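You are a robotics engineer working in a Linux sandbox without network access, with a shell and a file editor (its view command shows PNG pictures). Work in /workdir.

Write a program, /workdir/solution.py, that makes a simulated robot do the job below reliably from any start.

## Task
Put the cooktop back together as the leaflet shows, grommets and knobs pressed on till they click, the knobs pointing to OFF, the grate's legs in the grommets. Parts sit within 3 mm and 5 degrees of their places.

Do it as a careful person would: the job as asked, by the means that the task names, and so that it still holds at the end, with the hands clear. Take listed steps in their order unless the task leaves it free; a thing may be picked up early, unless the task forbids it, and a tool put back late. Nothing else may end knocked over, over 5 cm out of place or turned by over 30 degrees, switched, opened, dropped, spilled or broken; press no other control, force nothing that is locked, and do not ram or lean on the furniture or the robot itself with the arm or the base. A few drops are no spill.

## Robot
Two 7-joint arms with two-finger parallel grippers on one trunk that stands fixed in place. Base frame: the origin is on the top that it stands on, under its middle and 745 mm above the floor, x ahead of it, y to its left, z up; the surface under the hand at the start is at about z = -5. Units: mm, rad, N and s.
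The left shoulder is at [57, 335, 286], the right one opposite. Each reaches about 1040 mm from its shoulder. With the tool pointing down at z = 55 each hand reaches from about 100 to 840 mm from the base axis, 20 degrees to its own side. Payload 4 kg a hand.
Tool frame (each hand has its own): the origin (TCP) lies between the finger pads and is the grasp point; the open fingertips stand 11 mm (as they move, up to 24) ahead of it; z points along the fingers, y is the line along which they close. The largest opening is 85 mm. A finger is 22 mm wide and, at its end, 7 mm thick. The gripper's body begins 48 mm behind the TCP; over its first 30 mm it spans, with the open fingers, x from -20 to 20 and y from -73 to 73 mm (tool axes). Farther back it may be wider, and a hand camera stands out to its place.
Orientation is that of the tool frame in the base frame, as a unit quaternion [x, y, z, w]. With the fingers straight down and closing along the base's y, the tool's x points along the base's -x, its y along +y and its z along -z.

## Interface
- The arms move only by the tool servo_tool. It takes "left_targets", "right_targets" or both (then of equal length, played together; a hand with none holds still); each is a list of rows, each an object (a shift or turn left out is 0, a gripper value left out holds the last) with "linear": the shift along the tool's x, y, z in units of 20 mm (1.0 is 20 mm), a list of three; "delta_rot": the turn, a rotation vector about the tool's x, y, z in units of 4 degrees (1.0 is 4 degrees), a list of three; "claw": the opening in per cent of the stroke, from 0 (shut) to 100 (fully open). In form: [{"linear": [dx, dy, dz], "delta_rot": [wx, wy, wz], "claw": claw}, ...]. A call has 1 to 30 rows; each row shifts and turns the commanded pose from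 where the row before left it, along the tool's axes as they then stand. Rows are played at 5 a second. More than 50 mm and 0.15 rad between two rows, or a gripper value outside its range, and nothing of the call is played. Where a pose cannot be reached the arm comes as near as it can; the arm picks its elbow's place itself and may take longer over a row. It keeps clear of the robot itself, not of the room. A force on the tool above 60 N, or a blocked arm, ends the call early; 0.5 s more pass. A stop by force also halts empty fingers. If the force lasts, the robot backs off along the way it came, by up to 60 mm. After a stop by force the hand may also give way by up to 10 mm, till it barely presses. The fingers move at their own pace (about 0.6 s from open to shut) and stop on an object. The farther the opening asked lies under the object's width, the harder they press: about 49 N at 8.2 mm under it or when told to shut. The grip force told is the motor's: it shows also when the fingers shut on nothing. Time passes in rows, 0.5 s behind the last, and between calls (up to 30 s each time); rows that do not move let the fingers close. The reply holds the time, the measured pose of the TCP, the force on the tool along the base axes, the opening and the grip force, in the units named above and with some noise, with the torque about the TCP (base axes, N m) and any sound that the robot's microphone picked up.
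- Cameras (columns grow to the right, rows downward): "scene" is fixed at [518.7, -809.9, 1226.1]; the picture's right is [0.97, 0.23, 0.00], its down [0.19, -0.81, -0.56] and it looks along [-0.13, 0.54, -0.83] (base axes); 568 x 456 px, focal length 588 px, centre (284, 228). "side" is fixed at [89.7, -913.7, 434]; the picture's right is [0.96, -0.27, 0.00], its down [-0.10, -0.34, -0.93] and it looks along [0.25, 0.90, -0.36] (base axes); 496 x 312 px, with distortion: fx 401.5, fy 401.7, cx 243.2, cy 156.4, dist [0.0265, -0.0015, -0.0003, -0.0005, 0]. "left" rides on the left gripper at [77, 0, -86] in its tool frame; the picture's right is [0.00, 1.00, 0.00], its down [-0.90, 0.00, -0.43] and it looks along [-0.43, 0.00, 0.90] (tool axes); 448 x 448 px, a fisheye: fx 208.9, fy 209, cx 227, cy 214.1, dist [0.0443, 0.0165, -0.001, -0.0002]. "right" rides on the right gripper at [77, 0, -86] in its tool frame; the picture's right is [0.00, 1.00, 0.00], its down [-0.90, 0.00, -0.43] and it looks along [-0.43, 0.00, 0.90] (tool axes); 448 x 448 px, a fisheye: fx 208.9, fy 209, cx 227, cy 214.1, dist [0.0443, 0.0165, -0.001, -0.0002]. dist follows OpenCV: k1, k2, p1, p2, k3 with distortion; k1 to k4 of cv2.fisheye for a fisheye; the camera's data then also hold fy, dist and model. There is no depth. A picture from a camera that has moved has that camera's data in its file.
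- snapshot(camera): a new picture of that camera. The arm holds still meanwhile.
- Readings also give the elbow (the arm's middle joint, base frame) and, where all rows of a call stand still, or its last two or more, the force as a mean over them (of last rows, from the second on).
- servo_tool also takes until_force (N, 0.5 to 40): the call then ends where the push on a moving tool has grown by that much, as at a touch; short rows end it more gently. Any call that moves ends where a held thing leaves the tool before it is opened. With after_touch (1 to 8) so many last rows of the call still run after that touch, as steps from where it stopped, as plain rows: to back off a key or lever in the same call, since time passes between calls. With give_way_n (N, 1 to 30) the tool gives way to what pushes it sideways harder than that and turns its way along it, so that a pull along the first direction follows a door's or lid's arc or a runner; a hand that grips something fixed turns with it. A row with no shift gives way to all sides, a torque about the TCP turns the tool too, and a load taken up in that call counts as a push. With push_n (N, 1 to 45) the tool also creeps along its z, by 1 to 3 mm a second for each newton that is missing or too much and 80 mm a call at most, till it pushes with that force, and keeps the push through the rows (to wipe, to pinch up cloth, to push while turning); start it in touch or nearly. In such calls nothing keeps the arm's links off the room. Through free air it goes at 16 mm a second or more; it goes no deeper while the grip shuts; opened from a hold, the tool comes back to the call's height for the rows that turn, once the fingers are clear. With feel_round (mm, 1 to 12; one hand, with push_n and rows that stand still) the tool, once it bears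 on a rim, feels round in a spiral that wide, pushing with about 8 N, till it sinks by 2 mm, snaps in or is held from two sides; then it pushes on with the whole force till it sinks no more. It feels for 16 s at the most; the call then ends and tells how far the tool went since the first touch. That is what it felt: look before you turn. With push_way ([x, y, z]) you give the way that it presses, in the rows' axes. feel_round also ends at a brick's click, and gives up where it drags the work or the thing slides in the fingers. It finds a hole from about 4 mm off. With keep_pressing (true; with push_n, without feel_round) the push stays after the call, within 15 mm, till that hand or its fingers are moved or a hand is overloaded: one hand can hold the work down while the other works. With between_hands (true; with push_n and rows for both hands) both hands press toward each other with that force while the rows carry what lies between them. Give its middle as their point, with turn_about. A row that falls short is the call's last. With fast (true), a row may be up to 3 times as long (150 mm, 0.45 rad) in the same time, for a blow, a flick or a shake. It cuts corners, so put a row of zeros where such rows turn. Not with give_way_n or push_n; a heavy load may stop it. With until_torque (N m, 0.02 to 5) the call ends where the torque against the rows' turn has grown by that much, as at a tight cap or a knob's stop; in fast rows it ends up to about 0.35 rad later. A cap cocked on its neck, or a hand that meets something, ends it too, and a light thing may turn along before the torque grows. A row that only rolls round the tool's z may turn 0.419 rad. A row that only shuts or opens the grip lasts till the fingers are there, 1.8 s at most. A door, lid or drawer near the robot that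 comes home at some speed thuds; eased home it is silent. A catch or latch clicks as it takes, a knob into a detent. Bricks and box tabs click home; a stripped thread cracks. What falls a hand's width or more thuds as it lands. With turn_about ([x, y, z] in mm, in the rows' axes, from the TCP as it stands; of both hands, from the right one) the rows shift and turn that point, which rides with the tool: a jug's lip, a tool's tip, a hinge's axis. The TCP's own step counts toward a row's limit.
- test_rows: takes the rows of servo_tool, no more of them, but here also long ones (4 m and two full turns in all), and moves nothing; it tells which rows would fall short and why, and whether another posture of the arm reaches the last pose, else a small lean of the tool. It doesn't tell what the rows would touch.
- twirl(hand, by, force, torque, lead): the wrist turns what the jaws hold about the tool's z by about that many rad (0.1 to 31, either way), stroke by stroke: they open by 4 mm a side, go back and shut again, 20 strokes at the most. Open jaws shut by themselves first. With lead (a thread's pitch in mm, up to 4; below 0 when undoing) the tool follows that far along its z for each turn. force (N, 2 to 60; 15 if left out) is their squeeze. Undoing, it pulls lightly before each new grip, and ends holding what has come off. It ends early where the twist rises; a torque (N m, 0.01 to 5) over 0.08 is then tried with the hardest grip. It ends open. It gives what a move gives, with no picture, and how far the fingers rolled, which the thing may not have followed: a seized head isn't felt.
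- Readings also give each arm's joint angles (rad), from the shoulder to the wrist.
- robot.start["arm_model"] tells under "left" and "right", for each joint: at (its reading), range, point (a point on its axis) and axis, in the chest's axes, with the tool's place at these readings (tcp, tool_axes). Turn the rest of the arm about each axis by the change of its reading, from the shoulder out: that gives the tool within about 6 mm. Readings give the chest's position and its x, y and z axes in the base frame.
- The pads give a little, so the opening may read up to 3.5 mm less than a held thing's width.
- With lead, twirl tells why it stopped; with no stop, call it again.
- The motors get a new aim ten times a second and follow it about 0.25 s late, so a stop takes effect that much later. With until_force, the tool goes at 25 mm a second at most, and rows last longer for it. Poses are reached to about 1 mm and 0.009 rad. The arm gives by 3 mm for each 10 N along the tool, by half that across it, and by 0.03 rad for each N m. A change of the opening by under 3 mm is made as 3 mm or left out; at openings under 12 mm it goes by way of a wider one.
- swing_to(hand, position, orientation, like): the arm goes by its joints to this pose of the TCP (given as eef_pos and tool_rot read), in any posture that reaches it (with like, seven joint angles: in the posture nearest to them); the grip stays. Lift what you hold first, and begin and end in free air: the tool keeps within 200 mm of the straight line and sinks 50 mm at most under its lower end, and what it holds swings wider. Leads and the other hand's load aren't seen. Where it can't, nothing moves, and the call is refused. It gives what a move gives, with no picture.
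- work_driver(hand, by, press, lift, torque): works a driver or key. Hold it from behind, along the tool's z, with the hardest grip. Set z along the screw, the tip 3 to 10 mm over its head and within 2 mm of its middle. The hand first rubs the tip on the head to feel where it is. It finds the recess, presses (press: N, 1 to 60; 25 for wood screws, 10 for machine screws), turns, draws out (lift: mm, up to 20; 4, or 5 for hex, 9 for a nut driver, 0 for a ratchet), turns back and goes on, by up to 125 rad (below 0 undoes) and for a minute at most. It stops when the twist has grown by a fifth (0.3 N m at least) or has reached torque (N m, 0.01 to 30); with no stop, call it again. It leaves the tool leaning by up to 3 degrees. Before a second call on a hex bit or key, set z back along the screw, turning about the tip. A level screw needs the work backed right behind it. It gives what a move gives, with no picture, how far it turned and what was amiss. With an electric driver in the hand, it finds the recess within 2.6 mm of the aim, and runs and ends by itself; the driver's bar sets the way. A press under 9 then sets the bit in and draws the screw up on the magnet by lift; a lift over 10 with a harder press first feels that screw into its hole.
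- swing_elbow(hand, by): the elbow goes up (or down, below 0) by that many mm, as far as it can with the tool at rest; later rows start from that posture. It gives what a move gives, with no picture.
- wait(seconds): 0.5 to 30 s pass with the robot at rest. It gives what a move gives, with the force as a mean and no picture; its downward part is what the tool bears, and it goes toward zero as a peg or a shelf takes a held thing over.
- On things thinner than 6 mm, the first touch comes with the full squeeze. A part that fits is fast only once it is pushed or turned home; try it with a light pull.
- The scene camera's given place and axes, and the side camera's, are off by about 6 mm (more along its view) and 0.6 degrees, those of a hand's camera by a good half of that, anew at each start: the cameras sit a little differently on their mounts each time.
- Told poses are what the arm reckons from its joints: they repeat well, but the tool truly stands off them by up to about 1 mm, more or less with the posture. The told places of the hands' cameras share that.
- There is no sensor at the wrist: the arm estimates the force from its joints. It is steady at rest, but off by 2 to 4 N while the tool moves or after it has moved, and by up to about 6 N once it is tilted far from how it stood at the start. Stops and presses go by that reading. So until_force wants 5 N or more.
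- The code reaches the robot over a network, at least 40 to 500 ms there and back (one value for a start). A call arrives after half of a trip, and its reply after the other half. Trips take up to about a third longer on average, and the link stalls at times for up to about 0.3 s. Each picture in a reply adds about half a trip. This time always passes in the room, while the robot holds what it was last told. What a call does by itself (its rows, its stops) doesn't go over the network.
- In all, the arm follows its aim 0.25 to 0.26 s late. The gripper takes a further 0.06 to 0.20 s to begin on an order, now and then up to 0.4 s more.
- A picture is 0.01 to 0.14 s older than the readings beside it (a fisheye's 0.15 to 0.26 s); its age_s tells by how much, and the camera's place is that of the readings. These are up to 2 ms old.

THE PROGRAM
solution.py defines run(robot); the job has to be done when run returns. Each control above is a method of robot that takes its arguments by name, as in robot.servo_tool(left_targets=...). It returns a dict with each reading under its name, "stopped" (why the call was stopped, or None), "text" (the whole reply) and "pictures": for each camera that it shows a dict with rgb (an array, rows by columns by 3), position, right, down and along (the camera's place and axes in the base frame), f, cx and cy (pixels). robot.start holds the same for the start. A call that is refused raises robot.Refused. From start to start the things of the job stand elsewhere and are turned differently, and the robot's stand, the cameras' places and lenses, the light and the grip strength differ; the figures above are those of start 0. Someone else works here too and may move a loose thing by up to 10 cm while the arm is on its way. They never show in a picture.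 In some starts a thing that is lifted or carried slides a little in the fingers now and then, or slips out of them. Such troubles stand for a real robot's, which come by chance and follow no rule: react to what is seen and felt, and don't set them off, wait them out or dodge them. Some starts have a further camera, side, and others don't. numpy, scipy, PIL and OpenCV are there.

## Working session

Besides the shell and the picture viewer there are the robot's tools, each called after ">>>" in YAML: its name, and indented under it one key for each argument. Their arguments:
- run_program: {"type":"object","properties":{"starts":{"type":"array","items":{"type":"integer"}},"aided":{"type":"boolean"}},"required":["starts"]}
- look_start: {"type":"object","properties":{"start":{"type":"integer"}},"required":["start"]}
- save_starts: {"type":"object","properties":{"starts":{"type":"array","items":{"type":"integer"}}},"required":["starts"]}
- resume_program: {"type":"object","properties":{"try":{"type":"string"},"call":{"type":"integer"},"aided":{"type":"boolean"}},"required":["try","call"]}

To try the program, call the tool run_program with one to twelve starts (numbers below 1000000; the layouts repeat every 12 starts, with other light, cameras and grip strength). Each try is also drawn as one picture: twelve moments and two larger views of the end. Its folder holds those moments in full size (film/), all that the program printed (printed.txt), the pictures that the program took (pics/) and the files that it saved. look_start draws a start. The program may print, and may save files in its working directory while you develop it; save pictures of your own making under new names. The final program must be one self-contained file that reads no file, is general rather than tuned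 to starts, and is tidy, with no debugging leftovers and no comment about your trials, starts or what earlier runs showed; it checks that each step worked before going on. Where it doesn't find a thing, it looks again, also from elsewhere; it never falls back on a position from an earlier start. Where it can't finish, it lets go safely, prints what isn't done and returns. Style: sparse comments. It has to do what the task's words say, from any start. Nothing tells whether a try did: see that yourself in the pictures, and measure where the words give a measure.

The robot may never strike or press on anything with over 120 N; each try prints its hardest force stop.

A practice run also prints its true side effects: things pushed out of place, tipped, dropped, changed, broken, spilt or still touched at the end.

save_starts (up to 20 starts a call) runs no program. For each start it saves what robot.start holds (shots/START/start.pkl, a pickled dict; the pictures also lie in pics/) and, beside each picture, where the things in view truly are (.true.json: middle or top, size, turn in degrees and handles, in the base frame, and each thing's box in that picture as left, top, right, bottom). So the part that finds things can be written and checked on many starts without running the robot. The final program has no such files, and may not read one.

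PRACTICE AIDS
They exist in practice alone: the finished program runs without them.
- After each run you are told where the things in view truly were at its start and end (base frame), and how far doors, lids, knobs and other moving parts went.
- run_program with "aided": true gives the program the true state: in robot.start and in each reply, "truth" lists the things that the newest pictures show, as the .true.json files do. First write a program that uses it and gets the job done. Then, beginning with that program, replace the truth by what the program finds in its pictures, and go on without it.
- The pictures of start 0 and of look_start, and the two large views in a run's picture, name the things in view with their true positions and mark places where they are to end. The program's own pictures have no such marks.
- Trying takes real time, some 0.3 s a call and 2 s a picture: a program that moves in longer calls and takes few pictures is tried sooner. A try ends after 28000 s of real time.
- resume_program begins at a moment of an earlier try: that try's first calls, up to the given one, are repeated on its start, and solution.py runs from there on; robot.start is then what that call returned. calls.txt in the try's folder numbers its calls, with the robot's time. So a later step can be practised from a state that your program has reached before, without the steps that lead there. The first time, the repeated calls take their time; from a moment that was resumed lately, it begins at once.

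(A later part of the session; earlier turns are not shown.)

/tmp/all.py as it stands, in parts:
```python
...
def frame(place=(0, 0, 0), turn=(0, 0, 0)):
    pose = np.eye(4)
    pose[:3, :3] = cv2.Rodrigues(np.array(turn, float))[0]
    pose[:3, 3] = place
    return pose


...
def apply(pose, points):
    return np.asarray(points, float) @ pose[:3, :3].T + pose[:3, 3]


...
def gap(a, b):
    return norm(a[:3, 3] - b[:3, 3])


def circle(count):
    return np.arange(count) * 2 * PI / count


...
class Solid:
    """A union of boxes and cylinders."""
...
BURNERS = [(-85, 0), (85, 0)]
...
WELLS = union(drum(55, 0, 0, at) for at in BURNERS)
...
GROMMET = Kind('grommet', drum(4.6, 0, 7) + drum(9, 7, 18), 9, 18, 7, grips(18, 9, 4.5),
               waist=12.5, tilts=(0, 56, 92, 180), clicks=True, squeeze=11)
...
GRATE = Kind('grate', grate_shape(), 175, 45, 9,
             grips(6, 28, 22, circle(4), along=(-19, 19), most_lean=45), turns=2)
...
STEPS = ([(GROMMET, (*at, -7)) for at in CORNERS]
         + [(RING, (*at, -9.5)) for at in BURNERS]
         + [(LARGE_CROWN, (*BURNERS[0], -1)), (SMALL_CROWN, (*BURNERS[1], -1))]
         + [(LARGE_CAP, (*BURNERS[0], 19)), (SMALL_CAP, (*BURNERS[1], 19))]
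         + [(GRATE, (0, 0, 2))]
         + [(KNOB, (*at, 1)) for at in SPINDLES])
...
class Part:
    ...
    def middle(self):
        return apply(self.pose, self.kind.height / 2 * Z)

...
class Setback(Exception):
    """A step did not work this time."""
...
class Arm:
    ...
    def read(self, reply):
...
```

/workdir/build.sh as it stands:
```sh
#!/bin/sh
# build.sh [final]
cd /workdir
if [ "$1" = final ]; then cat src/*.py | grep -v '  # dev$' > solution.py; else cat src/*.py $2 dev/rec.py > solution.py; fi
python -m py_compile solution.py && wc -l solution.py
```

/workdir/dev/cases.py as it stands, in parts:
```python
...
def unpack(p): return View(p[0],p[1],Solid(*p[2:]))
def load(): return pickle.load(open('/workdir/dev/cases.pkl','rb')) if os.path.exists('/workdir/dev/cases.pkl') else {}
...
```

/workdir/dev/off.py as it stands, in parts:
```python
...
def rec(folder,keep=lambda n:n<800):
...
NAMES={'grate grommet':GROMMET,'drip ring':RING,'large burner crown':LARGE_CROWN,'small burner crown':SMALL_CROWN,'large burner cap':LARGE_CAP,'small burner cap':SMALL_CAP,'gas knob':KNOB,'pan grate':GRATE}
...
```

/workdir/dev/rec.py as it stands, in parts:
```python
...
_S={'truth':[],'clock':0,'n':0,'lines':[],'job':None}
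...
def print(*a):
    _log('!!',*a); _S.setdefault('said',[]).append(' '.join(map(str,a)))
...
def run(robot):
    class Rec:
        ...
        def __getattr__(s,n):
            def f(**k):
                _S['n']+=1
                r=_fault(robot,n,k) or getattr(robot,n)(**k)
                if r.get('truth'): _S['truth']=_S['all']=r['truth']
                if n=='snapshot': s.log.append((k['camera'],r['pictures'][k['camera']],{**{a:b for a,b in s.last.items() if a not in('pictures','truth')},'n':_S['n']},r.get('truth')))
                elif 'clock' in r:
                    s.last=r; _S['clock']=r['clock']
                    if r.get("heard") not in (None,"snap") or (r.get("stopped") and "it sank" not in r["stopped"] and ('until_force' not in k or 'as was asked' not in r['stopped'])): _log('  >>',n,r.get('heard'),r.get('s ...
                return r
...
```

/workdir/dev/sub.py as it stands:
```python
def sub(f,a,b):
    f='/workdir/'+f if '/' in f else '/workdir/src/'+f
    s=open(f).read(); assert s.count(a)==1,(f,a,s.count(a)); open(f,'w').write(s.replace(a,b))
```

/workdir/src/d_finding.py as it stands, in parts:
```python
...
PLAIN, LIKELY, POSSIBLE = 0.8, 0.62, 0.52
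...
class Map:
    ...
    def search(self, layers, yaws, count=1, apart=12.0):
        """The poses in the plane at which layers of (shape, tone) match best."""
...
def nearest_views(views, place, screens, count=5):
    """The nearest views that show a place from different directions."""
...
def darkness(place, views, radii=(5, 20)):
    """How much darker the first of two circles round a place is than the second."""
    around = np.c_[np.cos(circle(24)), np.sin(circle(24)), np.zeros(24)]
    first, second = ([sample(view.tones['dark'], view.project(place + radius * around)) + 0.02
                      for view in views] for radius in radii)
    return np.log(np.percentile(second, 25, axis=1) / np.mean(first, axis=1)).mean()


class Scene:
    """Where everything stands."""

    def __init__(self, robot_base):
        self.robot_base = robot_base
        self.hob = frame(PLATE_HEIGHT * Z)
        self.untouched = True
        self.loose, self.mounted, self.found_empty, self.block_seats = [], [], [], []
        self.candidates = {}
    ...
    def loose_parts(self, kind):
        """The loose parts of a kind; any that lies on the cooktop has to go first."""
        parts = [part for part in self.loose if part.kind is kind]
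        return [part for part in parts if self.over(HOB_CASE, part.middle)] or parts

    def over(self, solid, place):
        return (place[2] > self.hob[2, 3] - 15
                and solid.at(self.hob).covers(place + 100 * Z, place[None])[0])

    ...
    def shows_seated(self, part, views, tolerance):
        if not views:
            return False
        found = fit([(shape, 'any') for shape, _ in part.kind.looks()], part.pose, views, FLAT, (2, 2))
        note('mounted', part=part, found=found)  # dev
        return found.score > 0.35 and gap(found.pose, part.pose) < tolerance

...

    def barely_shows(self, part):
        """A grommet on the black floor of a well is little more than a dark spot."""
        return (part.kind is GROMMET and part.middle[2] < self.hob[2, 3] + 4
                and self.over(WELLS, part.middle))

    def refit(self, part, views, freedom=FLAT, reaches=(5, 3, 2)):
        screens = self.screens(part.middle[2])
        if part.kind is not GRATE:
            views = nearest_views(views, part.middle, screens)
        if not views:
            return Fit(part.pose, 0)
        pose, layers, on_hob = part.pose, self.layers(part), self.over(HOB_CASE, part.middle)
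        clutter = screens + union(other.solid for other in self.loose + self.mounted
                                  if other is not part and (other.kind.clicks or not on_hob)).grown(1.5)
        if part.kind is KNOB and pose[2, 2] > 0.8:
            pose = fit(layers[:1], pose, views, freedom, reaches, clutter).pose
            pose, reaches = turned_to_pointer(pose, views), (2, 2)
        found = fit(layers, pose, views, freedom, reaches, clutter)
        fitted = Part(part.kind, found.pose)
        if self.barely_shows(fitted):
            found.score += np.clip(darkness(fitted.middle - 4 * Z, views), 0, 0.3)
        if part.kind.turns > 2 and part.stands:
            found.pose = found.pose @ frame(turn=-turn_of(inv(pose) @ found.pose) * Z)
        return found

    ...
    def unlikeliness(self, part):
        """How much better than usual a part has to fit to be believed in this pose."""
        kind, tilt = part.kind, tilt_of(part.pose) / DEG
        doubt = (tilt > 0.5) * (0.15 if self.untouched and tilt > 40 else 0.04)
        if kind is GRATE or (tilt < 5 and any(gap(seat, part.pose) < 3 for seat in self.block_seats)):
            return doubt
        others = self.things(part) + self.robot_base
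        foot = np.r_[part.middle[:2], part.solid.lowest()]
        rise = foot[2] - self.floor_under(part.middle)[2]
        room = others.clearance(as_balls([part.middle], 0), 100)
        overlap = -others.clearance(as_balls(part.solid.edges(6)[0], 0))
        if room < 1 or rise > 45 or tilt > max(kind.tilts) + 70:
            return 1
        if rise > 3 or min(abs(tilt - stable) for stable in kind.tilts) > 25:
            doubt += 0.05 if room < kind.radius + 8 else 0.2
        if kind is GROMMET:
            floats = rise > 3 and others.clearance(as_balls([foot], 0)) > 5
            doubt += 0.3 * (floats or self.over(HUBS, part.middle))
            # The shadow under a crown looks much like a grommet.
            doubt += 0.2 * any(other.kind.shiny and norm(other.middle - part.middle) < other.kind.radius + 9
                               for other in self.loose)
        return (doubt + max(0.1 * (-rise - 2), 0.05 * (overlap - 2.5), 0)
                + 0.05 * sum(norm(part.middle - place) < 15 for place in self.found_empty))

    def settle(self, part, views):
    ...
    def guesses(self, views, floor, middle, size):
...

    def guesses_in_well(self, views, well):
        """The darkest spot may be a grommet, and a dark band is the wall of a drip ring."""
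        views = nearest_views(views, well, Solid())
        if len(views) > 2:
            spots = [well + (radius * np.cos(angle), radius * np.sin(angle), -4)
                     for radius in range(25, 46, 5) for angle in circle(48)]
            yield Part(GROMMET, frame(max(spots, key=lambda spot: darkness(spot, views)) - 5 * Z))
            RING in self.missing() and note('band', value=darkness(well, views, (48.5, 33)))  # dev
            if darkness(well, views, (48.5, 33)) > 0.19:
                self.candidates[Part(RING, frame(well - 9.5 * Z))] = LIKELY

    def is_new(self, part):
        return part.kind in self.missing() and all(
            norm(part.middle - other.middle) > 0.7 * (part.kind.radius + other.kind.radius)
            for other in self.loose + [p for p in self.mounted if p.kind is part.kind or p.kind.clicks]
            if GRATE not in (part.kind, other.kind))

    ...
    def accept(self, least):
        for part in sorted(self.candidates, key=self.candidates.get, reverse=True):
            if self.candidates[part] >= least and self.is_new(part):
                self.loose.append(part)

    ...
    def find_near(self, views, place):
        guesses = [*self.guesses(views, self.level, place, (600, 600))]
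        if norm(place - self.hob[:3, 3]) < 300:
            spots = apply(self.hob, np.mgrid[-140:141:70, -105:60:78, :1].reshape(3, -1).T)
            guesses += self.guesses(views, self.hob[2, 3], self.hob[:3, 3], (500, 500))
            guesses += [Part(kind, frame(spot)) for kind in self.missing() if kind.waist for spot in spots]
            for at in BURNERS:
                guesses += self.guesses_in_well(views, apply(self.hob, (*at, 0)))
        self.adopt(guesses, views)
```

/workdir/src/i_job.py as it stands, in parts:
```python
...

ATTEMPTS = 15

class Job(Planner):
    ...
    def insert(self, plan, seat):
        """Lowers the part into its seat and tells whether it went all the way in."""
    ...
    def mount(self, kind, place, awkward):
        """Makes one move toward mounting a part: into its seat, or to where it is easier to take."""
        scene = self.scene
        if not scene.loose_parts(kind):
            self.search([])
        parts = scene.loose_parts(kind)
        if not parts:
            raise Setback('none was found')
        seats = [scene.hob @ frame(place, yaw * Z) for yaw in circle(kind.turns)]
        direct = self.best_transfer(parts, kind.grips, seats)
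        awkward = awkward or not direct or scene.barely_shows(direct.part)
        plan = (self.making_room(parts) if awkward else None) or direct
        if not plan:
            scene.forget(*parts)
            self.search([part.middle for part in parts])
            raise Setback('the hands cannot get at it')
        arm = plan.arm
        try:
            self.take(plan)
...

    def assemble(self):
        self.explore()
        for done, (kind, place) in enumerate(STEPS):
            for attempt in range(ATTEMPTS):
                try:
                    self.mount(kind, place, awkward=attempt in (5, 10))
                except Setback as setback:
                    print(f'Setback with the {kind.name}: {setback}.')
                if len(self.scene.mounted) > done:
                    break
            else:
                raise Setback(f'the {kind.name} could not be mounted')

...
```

```bash
cd /workdir && cat src/b_parts.py; cat dev/seat.py dev/t12.py dev/seats.py dev/sub.py dev/lg.sh dev/ev.sh
```

```text
# ---------------------------------------------------------------- the cooktop and its parts
# The cooktop's frame lies on its plate between the burners, with y away from the knobs.
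# A part's frame lies under its middle, with z up as it is mounted.

PLATE_HEIGHT = 45.0
CORNERS = [(x, y) for y in (72.5, -72.5) for x in (-155, 155)]
BURNERS = [(-85, 0), (85, 0)]
SPINDLES = [(-85, -112.7), (85, -112.7)]
OFF_MARKS = np.array([(-85, -88, 0), (85, -88, 0)])
WELLS = union(drum(55, 0, 0, at) for at in BURNERS)
HUBS = union(drum(15, -10, 11, at) for at in BURNERS)
OPENINGS = WELLS + union(drum(5.25, 0, 0, at) for at in CORNERS)
HOB_BASE = box((0, -25, -27), (340, 215, 36))
HOB_CASE = box((0, -25, -4.5), (360, 235, 9)) + HOB_BASE
BESIDE_HOB = [(0, 150, 0), (240, -25, 0), (0, -200, 0), (-240, -25, 0)]
HOB = (HOB_BASE
       + union(box((0, y, -5), (360, depth, 10)) for y, depth in ((73.75, 37.5), (-98.75, 87.5)))
       + union(box((x, 0, -5), (width, 110, 10)) for x, width in ((-160, 40), (0, 60), (160, 40)))
       + union(hoop(55, 20, -10, 0, at) for at in BURNERS) + HUBS
       + union(drum(3, 0, 13, at) for at in SPINDLES))

# The leaflet's frame lies in the middle of its lower edge, with x toward the wall.
LEAFLET_SLOPE = frame(turn=-54 * DEG * Y)
LEAFLET_FOOT = box((20, 0, 0), (40, 420, 0))
LEAFLET_SHEET = box((164, 0, 0), (328, 420, 0)).at(LEAFLET_SLOPE)
LEAFLET = box((164, 0, -80), (328, 420, 160)).at(LEAFLET_SLOPE)
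BLOCK = box((0, 0, 6.5), (175, 40, 13))
BLOCK_HOLES = [(x, 0) for x in (-67.5, -22.5, 22.5, 67.5)]
BLOCK_LOOKS = [(box((0, 0, 13), (175, 40, 0)), 'bright'),
               (union(drum(5, 13, 13, at) for at in BLOCK_HOLES), 'dark')]

# The table's frame lies at its far right corner, between the wall and a counter.
TABLE_CORNER = box((-350, 600, 0), (700, 1200, 0))
TABLE = box((0, 0, -50), (4000, 4000, 100))
OFF_TABLE = (box((298, 600, 0), (600, 3000, 20)) + box((-500, -280, 0), (1400, 600, 20))
             + box((-1090, 600, 0), (600, 3000, 20)))
WALL_AND_COUNTER = (box((103, 600, 0), (200, 3000, 2600), -1.5 * DEG * Y)
                    + box((-500, -310, 0), (1400, 600, 370)))
NOT_YET_SEEN = box((0, 0, 0), (3000, 3000, 560)) + box((750, 0, 500), (200, 3000, 1600))
WORK_MIDDLE, WORK_SIZE = (400, 130), (960, 1620)

BAR_HEIGHT = 42.0
GRATE_TIPPINGS = [frame(BAR_HEIGHT * Z, (x, y, 0)) @ frame(-BAR_HEIGHT * Z)
                  for x, y in ((0.25, 0), (-0.25, 0), (0, 0.14), (0, -0.14))]
GRATE_LOOKALIKES = [frame((x, y, 0)) for x in (-77, 0, 77) for y in (-72.5, 0, 72.5)]
POINTER = box((0, 8.6, 27.4), (2.9, 13.7, 0))


def grate_shape():
    bars = [((0, -72.5), (0, 72.5)), ((-62, 0), (62, 0))]
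    for s in (-1, 1):
        bars += [((-155, 72.5 * s), (155, 72.5 * s)), ((155 * s, -72.5), (155 * s, 72.5)),
                 ((155 * s, 0), (108 * s, 0))]
        bars += [((x, 72.5 * s), (x, 23 * s)) for x, _ in BURNERS]
    return (union(rod((*a, BAR_HEIGHT), (*b, BAR_HEIGHT), 3) for a, b in bars)
            + union(drum(3, 0, 44, at) for at in CORNERS))


@dataclass(eq=False)
class Grip:
    pose: np.ndarray  # of the tool, in the part's frame
    width: float
    cost: float


def grips(width, tip, lowest, yaws=circle(24), aside=0.0, along=(0,), cost=0.0, most_lean=60):
    """Grips with the fingertips at a height, or higher where a corner would sink below lowest."""
    found = []
    for yaw, x, degrees in itertools.product(yaws, along, range(-most_lean, most_lean + 1, 15)):
        lean = degrees * DEG
        height = max(tip, lowest + 11 * abs(np.sin(lean)))
        for off in (0, -4 * np.sign(lean)) if abs(degrees) > 15 else (0, -5, 5):
            tips = pointing_down((x + 5 * np.sin(lean) + off, aside, height), 0, lean)
            found.append(Grip(frame(turn=yaw * Z) @ tips @ frame(-fingertip(width) * Z), width,
                              cost + abs(lean) + 2 * lean ** 2 + 0.15 * abs(off)))
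    return found


@dataclass(eq=False)
class Kind:
    name: str
    shape: Solid
    radius: float
    height: float
    entry: float          # how far above its seat it first meets its counterpart
    grips: list           # with which it can be mounted
    waist: float = 0.0    # height of its widest section, if the fingers can span that
    tilts: tuple = (0,)   # in which it can be set down, in degrees
    turns: int = 24       # how many ways round it fits
    clicks: bool = False
    squeeze: float = 0.0  # the opening asked for while holding it
    marks: tuple = ()     # layers of (shape, tone) on its flat faces
    shiny: bool = False   # its sides mirror their surroundings, so only its marks show
    walls: Solid = None   # what the fingers meet, if it is hollow

    def looks(self, pose=np.eye(4)):
        """The layers of (shape, tone) by which it is seen."""
        if self.shiny and pose[2, 2] > 0.97:
            return self.marks
        return [(self.shape, 'any' if self.shiny else 'dark'), *self.marks]

    def resting(self, place, yaw=0.0, tilt=0.0):
        """Its pose with the middle over a place on which it rests."""
        pose = frame(turn=yaw * Z) @ frame(turn=tilt * DEG * X) @ frame(-self.height / 2 * Z)
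        return raised(frame(place) @ pose, -self.shape.at(pose).lowest())


def crown(name, radius, stem, leaning):
    marks = ((drum(radius + 0.3, 26, 26), 'grey'), (drum(radius - 4.2, 25, 25), 'dark'),
             (drum(stem, 0, 0).at(frame(turn=PI * X)), 'any'))
    return Kind(name, drum(stem, 0, 11) + drum(radius, 11, 26), radius, 26, 12,
                grips(2 * radius, 13, 8), waist=18.5, tilts=(0, leaning, 60, 90, 180),
                marks=marks, shiny=True)


def cap(name, radius):
    shape = drum(radius - 8, 0, 6) + drum(radius + 0.3, 6, 12) + drum(0.7 * radius, 12, 13.5)
    return Kind(name, shape, radius, 14, 6, grips(2 * radius, 4, 1.5), waist=9, tilts=(0, 70, 180))


GROMMET = Kind('grommet', drum(4.6, 0, 7) + drum(9, 7, 18), 9, 18, 7, grips(18, 9, 4.5),
               waist=12.5, tilts=(0, 56, 92, 180), clicks=True, squeeze=11)
RING = Kind('drip ring', drum(42, 0, 8) + drum(53.3, 8, 19), 53, 20, 21,
            grips(2.5, 11.5, 10.5, aside=51, most_lean=30)
            + grips(2.5, 11.5, 10.5, aside=-51, most_lean=30),
            marks=((drum(16.7, 0.5, 0.5), 'bright'),),
            walls=drum(42, 0, 2) + hoop(42, 8, 0, 8) + hoop(49.5, 3, 8, 19))
LARGE_CROWN, SMALL_CROWN = crown('large crown', 27, 9.7, 34), crown('small crown', 20, 7.5, 41)
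LARGE_CAP, SMALL_CAP = cap('large cap', 29), cap('small cap', 22)
GRATE = Kind('grate', grate_shape(), 175, 45, 9,
             grips(6, 28, 22, circle(4), along=(-19, 19), most_lean=45), turns=2)
KNOB = Kind('knob', drum(18, 0, 7) + drum(17, 7, 13.5) + box((0, 0, 20), (12, 31.4, 14)), 18, 27,
            12, grips(12, 15.5, 15, (PI / 2, -PI / 2), most_lean=45), waist=7,
            tilts=(0, 30, 110, 180), turns=1, clicks=True, marks=((POINTER, 'bright'),))

# The leaflet's steps in their order: each part and its seat on the cooktop.
STEPS = ([(GROMMET, (*at, -7)) for at in CORNERS]
         + [(RING, (*at, -9.5)) for at in BURNERS]
         + [(LARGE_CROWN, (*BURNERS[0], -1)), (SMALL_CROWN, (*BURNERS[1], -1))]
         + [(LARGE_CAP, (*BURNERS[0], 19)), (SMALL_CAP, (*BURNERS[1], 19))]
         + [(GRATE, (0, 0, 2))]
         + [(KNOB, (*at, 1)) for at in SPINDLES])


@dataclass(eq=False)
class Part:
    kind: Kind
    pose: np.ndarray

    @property
    def solid(self):
        return self.kind.shape.at(self.pose)

    @property
    def middle(self):
        return apply(self.pose, self.kind.height / 2 * Z)

    @property
    def stands(self):
        return abs(self.pose[2, 2]) > 0.97

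    def waist_grips(self):
        """Grips from above, however it lies."""
        kind, axis = self.kind, self.pose[:3, 2]
        if not kind.waist:
            return []
        waist, floor = apply(self.pose, kind.waist * Z), self.solid.lowest()
        heading = np.arctan2(*(self.pose[1::-1, 0] if self.stands else axis[1::-1]))
        base = inv(self.pose) @ frame((*waist[:2], floor), heading * Z)
        askew = 0 if self.stands else 4 if kind.radius < 20 else np.inf
        return [Grip(base @ grip.pose, grip.width,
                     grip.cost + (askew if abs(grip.pose[0, 1]) > 0.1 else 0))
                for depth, cost in ((4.5, 0), (1.5, 1.5))
                for grip in grips(2 * kind.radius, waist[2] - floor - depth, 1.5, cost=cost)]


class Setback(Exception):
    """A step did not work this time."""



_centre=Arm.centre_on
def _drop(self,goal,point,tol):
    q=_S.get('plan');k=q.part.kind
    if tol<.5 and _S.get('faults',[]).count(k)<1 and _rng.random()<(.35 if k is GROMMET else .6):
        _S['faults']=_S.get('faults',[])+[k];d=np.r_[_rng.normal(0,_rng.choice([.7,3]),2),_rng.uniform(-4,15)];_log('>> DROP',k.name,d)
        self.shift(d);self.set_opening(q.grip.width+10);self.shift(15*Z);self.set_opening(k.squeeze);return
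    _centre(self,goal,point,tol)
Arm.centre_on=_drop
from off import *
from cases import unpack
G=pickle.load(open('seats.pkl','rb'))
ar=np.c_[np.cos(circle(24)), np.sin(circle(24)), np.zeros(24)]
R={}
for g in G:
    vs=[unpack(p) for p in g['views']];hob=g['hob']
    for b,at in enumerate(BURNERS):
        w=apply(hob,(*at,0));V=nearest_views(vs,w,Solid())
        if len(V)<3: continue
        T=[t for t in g['truth'] if norm((w-t['centre'])[:2])<85 and NAMES[t['name']] not in(GRATE,GROMMET)]
        st=[any(NAMES[t['name']] is k and norm(apply(hob,np.add(p,k.height/2*Z))-t['centre'])<3.2 and t['tilt']<4 for t in T) for k,p in STEPS[4+b:10:2]]
        if any(NAMES[t['name']] is GRATE and t['centre'][2]>40 for t in g['truth']): continue
        state=sum(st) if sum(st)==len({t['name'] for t in T}) else 'x%d'%sum(st)
        s=lambda r,z:np.array([sample(v.tones['dark'],v.project(w+r*ar+z*Z))+.02 for v in V])
        med=lambda r,z,q=50:np.log(np.percentile(s(r,z),q,axis=1)).mean();rc=(27,20)[b]
        R.setdefault(state,[]).append([med(33,0,25)-med(48.5,0),med(35,0)-med(47,0),med(36,0,25)-med(47,0,75)+.0,med(37,-5)-med(47,0),med(rc-2,25,25)-med(rc+12,0),med(rc-2,25)-med(rc+12,0),med(rc-2,25,25)-med(rc+5,25,75)])
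for k,v in sorted(R.items(),key=str): print(k,len(v));print(np.percentile(v,[0,10,50,90,100],axis=0))
from off import *
from cases import pack,unpack
import os
# groups of 4 views over the hob, with truth
def make(r):
    arms,V,hob=calibrated(r,lambda n:n<1700);G=[];ns=sorted(V);i=0;seen=Counter()
    while i+4<=len(ns):
        vs=[V[n] for n in ns[i:i+4]];e=np.array([v.eye for v in vs])
        if ns[i]>75 and np.ptp(norm(e[:,:2]-e[:,:2].mean(0),axis=1))<25 and norm(e[0,:2]-e[:,:2].mean(0))>60 and e[:,2].max()<400 and norm(e.mean(0)[:2]-hob[:2,3])<150:
            T={}
            for v in vs:
                for t in v.truth:
                    if t['name'] in NAMES: T[t['name'],*np.round(np.array(t['centre'])/4)]=t
            key=tuple(sorted(k for k,t in T.items() if t['centre'][2]>28));seen[key]+=1
            if seen[key]<=3: G.append(dict(run=r,n=ns[i+3],hob=hob,views=[pack(v) for v in vs],truth=list(T.values())))
            i+=4
        else: i+=1
    return G
if __name__=='__main__':
    G=[]
    for r in [f'027_start{i}' for i in (88,89,90,91,92,94,95)]+[f'026_start{i}' for i in (81,84,85,86)]: G+=make(r)
    pickle.dump(G,open('/workdir/dev/seats.pkl','wb'));print(len(G))
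def sub(f,a,b):
    f='/workdir/'+f if '/' in f else '/workdir/src/'+f
    s=open(f).read(); assert s.count(a)==1,(f,a,s.count(a)); open(f,'w').write(s.replace(a,b))
#!/bin/sh
# lg.sh run from to
awk -v a=$2 -v b=$3 '$1>=a && $1<=b' /workdir/runs/$1/log.txt | sed -E 's/ +/ /g; s/\[ /[/g; s/(snap)+/snap/; s/; the commanded pose is now the measured one//; s/stopped in row ([0-9]+) \((left|right) hand\):/st\1/; s/\[-?0\. -?0\. -?0\.\]//' | cut -c1-${4:-170}
#!/bin/sh
# events of runs
for r in "$@"; do echo "## $r"; dev/lg.sh $r 71 99999 ${W:-150} | grep -E '!!|>>|down|candidate.*TAKEN' | grep -v "is assembled" | sed -E 's/Setback with the //; s/stopped \((left|right) hand\)://'; done
```

```bash
cd /workdir/dev && sed -e 's/R.setdefault(state,\[\]).append(.*/R.setdefault(state,[]).append([med(33,0,25)-med(48.5,0),med(34,0,25)-med(47.5,0),med(35,0,25)-med(47,0),med(rc-2,25,25)-med(rc+5,25),med(rc-2,25,25)-med(rc+3,25),med(rc-2,25,25)-med(rc-9,25)])/' t12.py > t13.py && sed -i '1a np.set_printoptions(precision=2,suppress=True)' t13.py && cd .. && ./build.sh && cd dev && time python t13.py; cat off.py
```

```text
1819 solution.py
x0 3
[[ 0.01 -0.02 -0.04 -0.2  -0.23 -0.36]
 [ 0.01 -0.02 -0.03 -0.2  -0.23 -0.34]
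 [ 0.03 -0.01 -0.02 -0.2  -0.22 -0.27]
 [ 0.34  0.21  0.18 -0.16 -0.17 -0.12]
 [ 0.42  0.27  0.23 -0.15 -0.16 -0.09]]
x1 8
[[ 0.21  0.22  0.21 -0.2  -0.52 -1.33]
 [ 0.34  0.3   0.24 -0.18 -0.33 -1.23]
 [ 0.42  0.37  0.37 -0.09 -0.14 -0.9 ]
 [ 0.69  0.66  0.66  0.18 -0.06 -0.35]
 [ 0.71  0.71  0.69  0.18 -0.05 -0.33]]
x2 1
[[0.54 0.54 0.57 1.46 1.44 0.09]
 [0.54 0.54 0.57 1.46 1.44 0.09]
 [0.54 0.54 0.57 1.46 1.44 0.09]
 [0.54 0.54 0.57 1.46 1.44 0.09]
 [0.54 0.54 0.57 1.46 1.44 0.09]]
0 26
[[-0.08 -0.11 -0.12 -0.54 -0.43 -0.54]
 [-0.01 -0.04 -0.06 -0.39 -0.37 -0.43]
 [ 0.08  0.05  0.03 -0.11 -0.13 -0.34]
 [ 0.11  0.09  0.08 -0.06 -0.08 -0.17]
 [ 0.13  0.11  0.1  -0.05 -0.07 -0.09]]
1 27
[[ 0.2   0.17  0.13 -0.69 -0.64 -0.88]
 [ 0.29  0.27  0.21 -0.23 -0.28 -0.52]
 [ 0.49  0.42  0.39 -0.08 -0.1  -0.21]
 [ 0.7   0.68  0.65 -0.01 -0.04 -0.13]
 [ 0.81  0.76  0.72  0.09 -0.01 -0.12]]
2 33
[[-0.16 -0.15 -0.16  0.8   0.76 -0.11]
 [ 0.14  0.11  0.07  1.23  1.2   0.01]
 [ 0.56  0.47  0.45  1.44  1.41  0.15]
 [ 0.72  0.73  0.67  1.68  1.66  0.24]
 [ 0.83  0.8   0.78  1.8   2.01  0.39]]
3 29
[[-0.2  -0.18 -0.13 -0.76 -0.76 -1.19]
 [ 0.14  0.15  0.07 -0.62 -0.55 -0.84]
 [ 0.36  0.41  0.39 -0.15 -0.13 -0.22]
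 [ 0.64  0.66  0.65  0.12 -0.02 -0.09]
 [ 0.77  0.74  0.71  0.39  0.32 -0.07]]
# offline helpers
import sys,glob,pickle,time
sys.path.insert(0,'/workdir/dev')
from cam import grid,gam
import layouts
src=''.join(open(f).read() for f in sorted(glob.glob('/workdir/src/*.py')))
open('/tmp/all.py','w').write(src)
exec(compile(src,'/tmp/all.py','exec'))
np.set_printoptions(precision=2,suppress=True,linewidth=170)
class Fake:
    def __init__(s,start): s.start=start
def rec(folder,keep=lambda n:n<800):
    start,log=pickle.load(open(f'/workdir/runs/{folder}/rec.pkl','rb'))
    log=[l for l in log if keep(l[2]["n"])]
    arms={s:Arm(Fake(start),s) for s in('left','right')}
    def mk(side,pic,rd):
        for a in arms.values(): a.read(rd)
        a=arms[side];o=arms['left' if side=='right' else 'right']
        v=View(pic,a.mount,TRUNK+a.shape(a.posture,Solid())+o.shape(o.posture)+finger_shape(a.opening).at(a.pose)); v.side=side; v.tool=a.pose; v.n=rd.get("n",0); v.opening=a.opening
        return v
    first=[mk(s,start['pictures'][s],start) for s in arms]
    views=[mk(c,p,r) for c,p,r,t in log]
    for v,l in zip(views,log): v.truth=l[3]
    return arms,first,views
def note(*a,**k): pass
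NAMES={'grate grommet':GROMMET,'drip ring':RING,'large burner crown':LARGE_CROWN,'small burner crown':SMALL_CROWN,'large burner cap':LARGE_CAP,'small burner cap':SMALL_CAP,'gas knob':KNOB,'pan grate':GRATE}
def calibrated(folder,*a):
    arms,first,views=rec(folder,*a); hob=locate_hob(first+views[:12]).pose; H=[]
    for a in arms.values():
        H.append(calibrate([v for v in first+views if v.n<=70 and v.side==a.side and norm(v.eye[:2]-hob[:2,3])<330],hob,10))
    return arms,{v.n:v for v in views},H[0]
def crop(v,c,size,layers=(),pose=None,px=330,g=.6):
    d=unit(np.array(c,float)-v.eye);u=unit(np.cross(v.told[:3,1],d));w=np.cross(d,u)
    a=(np.arange(px)+.5)/px*size-size/2
    im=gam(np.clip(sample(v.rgb,v.project(c+a[None,:,None]*u+a[:,None,None]*w)),0,255),g).copy()
    for sh,tone in layers:
        P=apply(pose,sh.outline(apply(inv(pose),v.eye),size/40)[0]);ok=v.shows(P)
        R=P-v.eye;R=R/(R@d)[:,None]*norm(c-v.eye)
        for r,o in zip(R,ok): cv2.circle(im,(int((r@u/size+.5)*px),int((r@w/size+.5)*px)),1,(0,255,0) if o else (255,0,0),-1)
    return im
real	0m2.386s
user	0m2.377s
sys	0m0.186s
```

```bash
cd /workdir && cat src/f_mover.py src/e_arm.py
```

```text
# ---------------------------------------------------------------- moving about

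PATH_MARGIN = 18.0
NO_LOAD = np.zeros((0, 4))


def crowding(clearance, wanted):
    """The cost of coming that close to something."""
    return np.inf if clearance < 0.3 else 2.5 * np.exp(-3 * clearance / wanted)


class Mover:
    """Moves one arm at a time through the scene, while the other one rests out of the way."""

    def __init__(self, robot):
        self.robot = robot
        self.arms = [Arm(robot, 'right'), Arm(robot, 'left')]
        self.scene = Scene(TRUNK + union(arm.column() for arm in self.arms))
        self.failed = []

    def other(self, arm):
        return self.arms[arm is self.arms[0]]

    def rests(self, arm):
        return np.abs(arm.posture - arm.rest)[:6].max() < 0.2

    def view(self, arm, picture):
        other = self.other(arm)
        return View(picture, arm.mount, TRUNK + other.shape(other.posture)
                    + arm.shape(arm.posture, Solid()) + finger_shape(arm.opening).at(arm.pose))

    def look(self, arm):
        arm.read(self.robot.wait(seconds=0.5))
        return self.view(arm, self.robot.snapshot(camera=arm.side)['pictures'][arm.side])

    def surroundings(self, arm, other_posture=None):
        other = self.other(arm)
        return (self.scene.furniture + TRUNK + arm.column()
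                + other.shape(other.rest if other_posture is None else other_posture))

    def reach(self, arm, poses):
        """Postures and costs for tool poses; those near a pose that failed cost more."""
        postures, costs = arm.solve(poses, arm.posture)
        for failed_arm, posture in self.failed:
            if failed_arm is arm:
                apart = (postures - posture) ** 2 / 0.3
                costs += 1.2 * np.exp(-apart.sum(1)) + 0.5 * np.exp(-apart[:, :4].sum(1))
        return postures, costs

    def reach_from_above(self, arm, poses, height):
        return np.maximum(*(self.reach(arm, raised(poses, lift))[1] for lift in (0, height)))

    def waypoints(self, arm, goal):
        nodes = [arm.posture, goal]
        base = min(arm.pose[2, 3], arm.chain(goal)[2][2, 3])
        for between in np.linspace(arm.posture, goal, 5):
            pose = arm.chain(between)[2]
            upright = pointing_down(pose[:3, 3], np.arctan2(-pose[0, 1], pose[1, 1]))
            poses = [frame((pull * (330 - pose[0, 3]), 0, height - pose[2, 3])) @ start
                     for start, pull in ((pose, 0), (pose, 0.4), (upright, 0.8))
                     for height in {max(base, h) for h in (95, 120, 150, 200, 270, 350, 450)}]
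            postures, costs = arm.solve(poses, between)
            nodes += list(postures[np.isfinite(costs)])
        return nodes

    def route(self, arm, goal, load, margin):
        """A short way to a posture, as a list of postures that is empty if there is none."""
        def clearance(posture):
            elbow, wrist, tool = arm.chain(posture)
            balls = np.vstack([balls_at(tool, hand), as_balls(np.linspace(elbow, wrist, 6), 48)])
            return obstacles.clearance(balls, 60), tool

        def is_free(a, b):
            length, share = np.abs(b - a) @ (800, 800, 500, 600, 350, 350, sweep) + 1, 0.0
            while share < 1:
                room, tool = clearance(a + share * (b - a))
                if room < min(margin, *(c - 2 + 0.1 * gap(tool, t) for c, t in ends)):
                    return False
                share += max(room, 8) / length
            return True

        hand = np.vstack([hand_balls(arm.opening), load])
        sweep = norm(hand[:, :2], axis=1).max() + 30
        obstacles = (self.surroundings(arm, self.other(arm).posture)
                     + self.scene.things() + self.scene.table())
        nodes = self.waypoints(arm, goal)
        places = [arm.chain(node)[2][:3, 3] for node in nodes]
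        ends = [clearance(node) for node in nodes[:2]]
        queue, reached = [(0.0, 0.0, (0,))], set()
        while queue:
            _, cost, way = heapq.heappop(queue)
            last = way[-1]
            if last in reached or (last and not is_free(nodes[way[-2]], nodes[last])):
                continue
            if last == 1:
                return [nodes[i] for i in way]
            reached.add(last)
            for i in set(range(len(nodes))) - reached:
                step, left = (np.abs(nodes[i] - nodes[k]).max() + norm(places[i] - places[k]) / 150
                              + abs(places[i][2] - places[k][2]) / 100 for k in (last, 1))
                heapq.heappush(queue, (cost + step + left + 0.2, cost + step + 0.2, way + (i,)))
        return []

    def travel(self, arm, goal, load=NO_LOAD):
        try:
            way = self.route(arm, goal, load, PATH_MARGIN) or self.route(arm, goal, load, 5)
            if not way:
                raise Setback(f'the {arm.side} arm found no free way')
            for a, b in zip(way, way[1:]):
                for posture in np.linspace(a, b, 2 + int(np.abs(b - a)[:6].max() / 0.9))[1:]:
                    if not arm.swing(posture):
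                        raise Setback(f'the {arm.side} arm stopped on its way: {arm.stopped}')
        except Setback:
            self.failed.append((arm, goal))
            raise

    def park(self, arm):
        if not self.rests(arm):
            self.travel(arm, np.r_[arm.rest[:6], np.clip(arm.posture[6], -2.8, 2.8)])

    def go(self, arm, pose, load=NO_LOAD):
        self.park(self.other(arm))
        postures, costs = self.reach(arm, pose)
        if not np.isfinite(costs[0]):
            raise Setback(f'a pose is out of reach of the {arm.side} arm')
        self.travel(arm, postures[0], load)

    def look_from(self, arm, eye, target, yaws=circle(24)):
        """A list with one view of the target, which is empty if the camera cannot get there."""
        obstacles = self.surroundings(arm) + self.scene.things()
        for lift in (0, 70, 140):
            place = np.add(eye, lift * Z)
            poses = np.array([pointing_down(place, yaw, lean * DEG) @ frame(-CAMERA)
                              for yaw in yaws for lean in (-24, -12, 0, 12, 24)])
            sight = unit(target - place) @ poses[:, :3, :3]
            costs = self.reach(arm, poses)[1] + sight[:, :2] ** 2 @ (8, 1)
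            costs += [crowding(obstacles.clearance(balls_at(pose, hand_balls(arm.opening)), 60)
                               - PATH_MARGIN, 20) for pose in poses]
            if np.isfinite(costs.min()):
                try:
                    self.go(arm, poses[costs.argmin()])
                    return [self.look(arm)]
                except Setback as setback:
                    print(f'Looking from elsewhere: {setback}')
        return []

    def touch(self, place, start, part=None):
        """Lowers closed fingers onto a place; returns the arm and how far above the place it touched."""
        poses = np.array([pointing_down(place, yaw, 0.26 * side) @ frame((-10 * side, 0, -fingertip(0)))
                          for side in (0, -1, 1) for yaw in circle(24)])
        costs = []
        for arm in self.arms:
            obstacles = self.surroundings(arm) + self.scene.things(part)
            room = [obstacles.clearance(balls_at(raised(pose, 5), hand_balls(0))) for pose in poses]
            costs.append(self.reach_from_above(arm, poses, 65) + self.rests(arm)
                         + 12 * np.abs(poses[:, 2, 0]) + [crowding(r, 15) for r in room])
        side, best = np.unravel_index(np.argmin(costs), np.shape(costs))
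        arm, goal = self.arms[side], poses[best]
        arm.set_opening(0)
        self.go(arm, raised(goal, start))
        arm.sounds = ''
        arm.shift(-(start + 7) * Z, 1.2, until_force=7)
        return arm, arm.pose[2, 3] - goal[2, 3]


# ---------------------------------------------------------------- the arms

UPPER_ARM, FOREARM, WRIST_TO_TCP = 420.8, 314.3, 309.5
SWIVELS = np.array([0, -0.35, 0.35, -0.7, 0.7])
POSTURE_LOW = np.array([-2.4, -0.6, -1.0, 0.4, -2.0, -1.9, -2.85])
POSTURE_HIGH = np.array([2.4, 1.7, 1.0, 2.47, 2.0, 1.9, 2.85])
TRUNK = (drum(54, -10, 50) + drum(36, 50, 90) + box((-24, 0, 103), (176, 64, 40))
         + rod((0, 0, 110), (-165, 0, 730), 20))
WHOLE_HAND = drum(55, -360, -190) + box((25, 0, -83), (150, 150, 214))
STILL = {'linear': [0, 0, 0]}


def turns_about(axis, angles):
    angles = np.asarray(angles)
    matrices = Rotation.from_rotvec(angles.reshape(-1, 1) * axis).as_matrix()
    return matrices.reshape(angles.shape + (3, 3))


class Arm:
    """One arm: its readings, its kinematics and its elementary moves."""

    def __init__(self, robot, side):
        self.robot, self.side = robot, side
        self.sign = 1 if side == 'left' else -1
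        # A posture is the joint angles with these signs, so that both arms share one model.
        self.joint_signs = np.array([-self.sign, 1, self.sign, 1, self.sign, 1, self.sign])
        foot = robot.start['arm_model'][side]['point'][0]
        self.shoulder = np.add(robot.start['chest position'], (foot[0], foot[1], 0))
        self.mount = np.zeros(8)
        self.rest = np.array([0.5 * self.sign, -0.15, 0, 1.25, 0, 1.85, 0])
        self.sounds = ''
        self.read(robot.start)
        self.aim = self.pose

    def read(self, reply):
        self.pose = frame(reply[f'{self.side}_eef_pos'],
                          Rotation.from_quat(reply[f'{self.side}_tool_rot']).as_rotvec())
        self.posture = self.joint_signs * reply[f'{self.side}_joint angles']
        self.opening = reply[f'{self.side}_gripper_width']
        self.grip_force = reply[f'{self.side}_finger_force']
        self.force = np.array(reply[f'{self.side}_ft_force'])
        self.sounds += str(reply.get('heard') or '')
        self.stopped = reply.get('stopped')

    @property
    def clicked(self):
        return 'snap' in self.sounds or 'click' in self.sounds

    def chain(self, posture):
        """The elbow, the wrist and the tool's pose in a posture."""
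        pose, joints = frame(self.shoulder), []
        lengths = (0, 0, 0, UPPER_ARM, 0, FOREARM, WRIST_TO_TCP)
        for i, (length, angle) in enumerate(zip(lengths, posture)):
            pose = pose @ frame(length * Z, angle * (Y if i % 2 else Z))
            joints.append(pose[:3, 3])
        return joints[3], joints[5], pose @ frame(turn=PI * Z)

    def solve(self, poses, near):
        """The best posture for each tool pose and its cost, which is infinite out of reach."""
        poses = np.reshape(poses, (-1, 1, 4, 4))
        wrist = poses[..., :3, 3] - WRIST_TO_TCP * poses[..., :3, 2] - self.shoulder
        bend = np.arccos(np.clip(((wrist ** 2).sum(-1) - UPPER_ARM ** 2 - FOREARM ** 2)
                                 / (2 * UPPER_ARM * FOREARM), -1, 1))
        bend, swivel = np.broadcast_arrays(bend, SWIVELS)
        ahead, aside = FOREARM * np.sin(bend) * (np.cos(swivel), np.sin(swivel))
        out = np.sqrt(np.maximum((wrist[..., :2] ** 2).sum(-1) - aside ** 2, 0))
        heading = np.arctan2(wrist[..., 1], wrist[..., 0]) - np.arctan2(aside, out)
        lean = (np.arctan2(out, wrist[..., 2])
                - np.arctan2(ahead, UPPER_ARM + FOREARM * np.cos(bend)))
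        forearm = (turns_about(Z, heading) @ turns_about(Y, lean)
                   @ turns_about(Z, swivel) @ turns_about(Y, bend))
        rest = forearm.swapaxes(-1, -2) @ poses[..., :3, :3] * (-1, -1, 1)
        options = np.concatenate([np.stack(
            [heading, np.where(out > 0, lean, PI), swivel, bend,
             np.arctan2(s * rest[..., 1, 2], s * rest[..., 0, 2]),
             s * np.arccos(np.clip(rest[..., 2, 2], -1, 1)),
             np.arctan2(s * rest[..., 2, 1], -s * rest[..., 2, 0])], -1) for s in (1, -1)], 1)
        travel = np.abs(options - near)
        cost = 0.2 * travel.max(-1) + 0.05 * travel.sum(-1) + 0.3 * np.abs(options[..., 2])
        cost += np.sin(options[..., 4]) ** 2 * np.exp(-(options[..., 5] / 0.35) ** 2)
        cost += 2 * np.maximum(0.9 - options[..., 3], 0)
        cost[((options < POSTURE_LOW) | (options > POSTURE_HIGH)).any(-1)] = np.inf
        return options[np.arange(len(options)), cost.argmin(1)], cost.min(1)

    def column(self):
        foot = self.shoulder[:2]
        return (drum(48, 0, self.shoulder[2] + 45, foot) + box((*foot, -5), (112, 112, 10))
                + box((foot[0] - 45, foot[1], 50), (40, 56, 100)))

    def shape(self, posture, hand=WHOLE_HAND):
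        elbow, wrist, tool = self.chain(posture)
        return self.column() + rod(self.shoulder, elbow, 50) + rod(elbow, wrist, 50) + hand.at(tool)

    def play(self, rows, **options):
        self.read(self.robot.servo_tool(**{f'{self.side}_targets': rows}, **options))
        if self.stopped or 'push_n' in options or gap(self.aim, self.pose) > 3:
            self.aim = self.pose

    def slide(self, goal, step=20.0, **options):
        """Moves the tool in a straight line and tells whether it got there."""
        change = inv(self.aim) @ goal
        shift, turn = change[:3, 3], turn_of(change)
        count = int(np.clip(np.ceil(max(norm(shift) / step, norm(turn) / 0.08)), 1, 30))
        rows = [{'linear': (shift @ frame(turn=turn * i / count)[:3, :3] / count / 20).tolist(),
                 'delta_rot': np.round(turn / count / (4 * DEG), 6).tolist()} for i in range(count)]
        self.aim = goal
        self.play(rows, **options)
        return not self.stopped and gap(self.pose, goal) < 3

    def shift(self, by, step=20.0, **options):
        return self.slide(frame(by) @ self.aim, step, **options)

    def centre_on(self, goal, point, tolerance):
        """Takes out the sideways error of a point that rides with the tool."""
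        for _ in range(5):
            error = (apply(goal, point) - apply(self.pose, point)) * (1, 1, 0)
            if np.abs(error).max() <= tolerance:
                return
            self.shift(np.where(np.abs(error) > tolerance, error, 0))

    def push_down(self, force, rows=6, **options):
        self.play([STILL] * rows, push_n=force, push_way=(-self.pose[2, :3]).tolist(), **options)

    def set_opening(self, *openings):
        self.play([{'claw': min(100.0, 100 * opening / FULL_OPENING)} for opening in openings])

    def close_on(self, width, squeeze):
        """Shuts the fingers, or closes them step by step on something soft."""
        steps = [width + more for more in (5, 1.5, -2) if squeeze]
        self.set_opening(*(step for step in steps if step < self.opening - 3.3), squeeze)

    def swing(self, posture):
        goal = self.chain(posture)[2]
        try:
            self.read(self.robot.swing_to(
                hand=self.side, position=goal[:3, 3].tolist(),
                orientation=Rotation.from_matrix(goal[:3, :3]).as_quat().tolist(),
                like=(posture * self.joint_signs).tolist()))
        except self.robot.Refused as refusal:
            raise Setback(f'the {self.side} arm refused a swing: {refusal}') from None
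        arrived = not self.stopped and gap(self.pose, goal) < 3
        self.aim = goal if arrived else self.pose
        return arrived
```

```bash
cd /workdir/dev && cat > /tmp/e1.py <<'EOF'
import sys; sys.path.insert(0,'/workdir/dev')
from sub import sub
sub('d_finding.py','''np.percentile(second, 25, axis=1) / np.mean(first, axis=1)''','''np.percentile(second, 25, axis=1) / np.median(first, axis=1)''')
sub('d_finding.py','''    def barely_shows(self, part):
        """A grommet on the black floor of a well is little more than a dark spot."""
        return (part.kind is GROMMET and part.middle[2] < self.hob[2, 3] + 4
                and self.over(WELLS, part.middle))
''','''    def is_grommet_in_well(self, part):
        return (part.kind is GROMMET and part.middle[2] < self.hob[2, 3] + 4
                and self.over(WELLS, part.middle))

    def barely_shows(self, part):
        """Outlines are faint on the black floor of a well, and so is that of a part in its seat."""
        return self.is_grommet_in_well(part) or any(
            gap(self.hob @ frame(place), part.pose) < 1 for kind, place in STEPS if kind is part.kind)
''')
sub('d_finding.py','if self.barely_shows(fitted):','if self.is_grommet_in_well(fitted):')
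sub('i_job.py','scene.barely_shows(direct.part)','scene.is_grommet_in_well(direct.part)')
s=open('/workdir/src/d_finding.py').read()
a=s.index('    def guesses_in_well'); b=s.index('    def is_new')
s=s[:a]+'''    def darkest_spot(self, views, well):
        spots = [well + (radius * np.cos(angle), radius * np.sin(angle), -4)
                 for radius in range(25, 46, 5) for angle in circle(48)]
        return max(spots, key=lambda spot: darkness(spot, views))

    def check_burner(self, views, at):
        """Finds out whether a burner's next part has slipped into its seat by itself.

        A drip ring shows as a dark band and a crown as a bright one, which a cap hides.
        """
        well = apply(self.hob, (*at, 0))
        stack = [Part(kind, self.hob @ frame(place)) for kind, place in STEPS if place[:2] == at]
        rim = stack[1].kind.radius
        bare_crown = darkness(well + 25 * Z, views, (rim + 5, rim - 2)) > 0.6
        signs = [darkness(well, views, (48.5, 33)) > 0.17, bare_crown, not bare_crown, False]
        done = sum(norm((part.middle - well)[:2]) < 10 for part in self.mounted)
        if signs[done] and self.is_new(stack[done]) and self.shows_seated(stack[done], views, 3):
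            self.candidates[stack[done]] = PLAIN - 3 * self.doubt_about(stack[done].middle)

'''+s[b:]
open('/workdir/src/d_finding.py','w').write(s)
sub('d_finding.py','''                guesses += self.guesses_in_well(views, apply(self.hob, (*at, 0)))
''','''                well = apply(self.hob, (*at, 0))
                near = nearest_views(views, well, Solid())
                if len(near) > 2:
                    guesses.append(Part(GROMMET, frame(self.darkest_spot(near, well) - 5 * Z)))
                    self.check_burner(near, at)
            self.accept(PLAIN)
''')
sub('d_finding.py','''        return (doubt + max(0.1 * (-rise - 2), 0.05 * (overlap - 2.5), 0)
                + 0.05 * sum(norm(part.middle - place) < 15 for place in self.found_empty))
''','''        return doubt + max(0.1 * (-rise - 2), 0.05 * (overlap - 2.5), 0) + self.doubt_about(part.middle)

    def doubt_about(self, place):
        return 0.05 * sum(norm(place - empty) < 15 for empty in self.found_empty)
''')
# darkest_spot as a plain function
s=open('/workdir/src/d_finding.py').read()
a=s.index('    def darkest_spot'); b=s.index('    def check_burner')
s=s[:a]+s[b:]
s=s.replace('self.darkest_spot(near, well)','darkest_spot(well, near)')
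s=s.replace('''class Scene:''','''def darkest_spot(well, views):
    spots = [well + (radius * np.cos(angle), radius * np.sin(angle), -4)
             for radius in range(25, 46, 5) for angle in circle(48)]
    return max(spots, key=lambda spot: darkness(spot, views))


class Scene:''')
open('/workdir/src/d_finding.py','w').write(s)
sub('i_job.py','''        if not scene.loose_parts(kind):
            self.search([])
        parts = scene.loose_parts(kind)
        if not parts:
            raise Setback('none was found')
''','''        parts = scene.loose_parts(kind)
''')
sub('i_job.py','''            for attempt in range(ATTEMPTS):
                try:''','''            for attempt in range(ATTEMPTS):
                self.make_sure_of(kind)
                try:''')
sub('i_job.py','''    def assemble(self):''','''    def make_sure_of(self, kind):
        for _ in range(SEARCHES):
            if not self.scene.loose_parts(kind):
                self.search([])
        if not self.scene.loose_parts(kind):
            raise Setback(f'no {kind.name} was found')

    def assemble(self):''')
sub('i_job.py','ATTEMPTS = 15','ATTEMPTS, SEARCHES = 15, 4')
sub('dev/rec.py',"""                _S['n']+=1
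""","""                _S['n']+=1
                if _S['n']>1300: raise RuntimeError('dev call cap')
""")
EOF
python /tmp/e1.py && cd .. && ./build.sh && cat > dev/t14.py <<'EOF'
from off import *
from cases import unpack
G=pickle.load(open('seats.pkl','rb'))
R=Counter();SC={}
def note(w,**k):
    if w=='mounted': last.append((round(k['found'].score,2),round(gap(k['found'].pose,k['part'].pose),1)))
for g in G:
    vs=[unpack(p) for p in g['views']];hob=g['hob']
    for b,at in enumerate(BURNERS):
        w=apply(hob,(*at,0));V=nearest_views(vs,w,Solid())
        if len(V)<3: continue
        T=[t for t in g['truth'] if norm((w-t['centre'])[:2])<85 and NAMES[t['name']] not in(GRATE,GROMMET)]
        st=[any(NAMES[t['name']] is k and norm(apply(hob,np.add(p,k.height/2*Z))-t['centre'])<3.2 and t['tilt']<4 for t in T) for k,p in STEPS[4+b:10:2]]
        if any(NAMES[t['name']] is GRATE and t['centre'][2]>40 for t in g['truth']): continue
        n=sum(st);clean=n==len({t['name'] for t in T})
        for done in {max(n-1,0),n}:
            s=Scene(Solid());s.hob=hob;s.mounted=[Part(k,hob@frame(p)) for k,p in STEPS[4+b:10:2][:done]];last=[]
            s.check_burner(V,at);R[done,'there' if done<n else 'not' if clean else 'askew',bool(s.candidates)]+=1
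            if last: SC.setdefault((done,done<n),[]).append(last[0])
            if not clean and done==n: print(g['run'],g['n'],done,bool(s.candidates),last,[(t['name'],(t['centre']-w).round(),t['tilt']) for t in T])
for k in sorted(R): print(k,R[k])
for k in sorted(SC): print(k,np.percentile(SC[k],[0,10,50,90,100],axis=0).T.tolist())
EOF
cd dev && time python t14.py
```

```text
1844 solution.py
027_start88 607 1 False [] [('drip ring', array([-0.,  1.,  1.]), 0), ('large burner crown', array([-2., -1., 19.]), 26)]
027_start88 634 1 False [] [('drip ring', array([-0.,  1.,  1.]), 0), ('large burner crown', array([-2., -1., 19.]), 26)]
027_start92 540 1 False [] [('large burner crown', array([-4., -0., 19.]), 32), ('drip ring', array([0., 1., 1.]), 0), ('large burner crown', array([-4.,  1., 18.]), 30)]
027_start92 568 1 False [] [('large burner crown', array([-4.,  1., 18.]), 30), ('drip ring', array([0., 1., 1.]), 0)]
027_start92 615 1 False [] [('large burner crown', array([-4.,  1., 18.]), 30), ('drip ring', array([0., 1., 1.]), 0)]
026_start81 441 0 False [] [('drip ring', array([ 27., -64.,  16.]), 8)]
026_start81 611 2 False [] [('large burner crown', array([-0., -1., 12.]), 0), ('large burner cap', array([ 22., -71.,   9.]), 7), ('drip ring', array([-0.,  1.,  1.]), 0)]
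026_start84 519 1 False [] [('drip ring', array([-1., -1.,  1.]), 0), ('small burner crown', array([-28., -27.,   8.]), 32)]
026_start84 572 1 False [] [('drip ring', array([ 1., -1.,  1.]), 0), ('small burner crown', array([-29., -22.,   8.]), 17)]
026_start84 584 1 False [] [('drip ring', array([ 1., -1.,  1.]), 0), ('small burner crown', array([-29., -22.,   8.]), 17)]
026_start85 421 0 True [] [('drip ring', array([ 1., -4.,  0.]), 0)]
026_start86 378 0 False [] [('drip ring', array([ 20., -68.,  15.]), 7)]
(0, 'askew', False) 2
(0, 'askew', True) 1
(0, 'not', False) 26
(0, 'there', True) 35
(1, 'askew', False) 8
(1, 'not', False) 27
(1, 'there', True) 34
(2, 'askew', False) 1
(2, 'not', False) 33
(2, 'there', True) 29
(3, 'not', False) 29
real	0m5.558s
user	0m5.381s
sys	0m0.248s
```

```bash
cd /workdir && ./build.sh final && grep -n "note(" solution.py
```

```text
1744 solution.py
```

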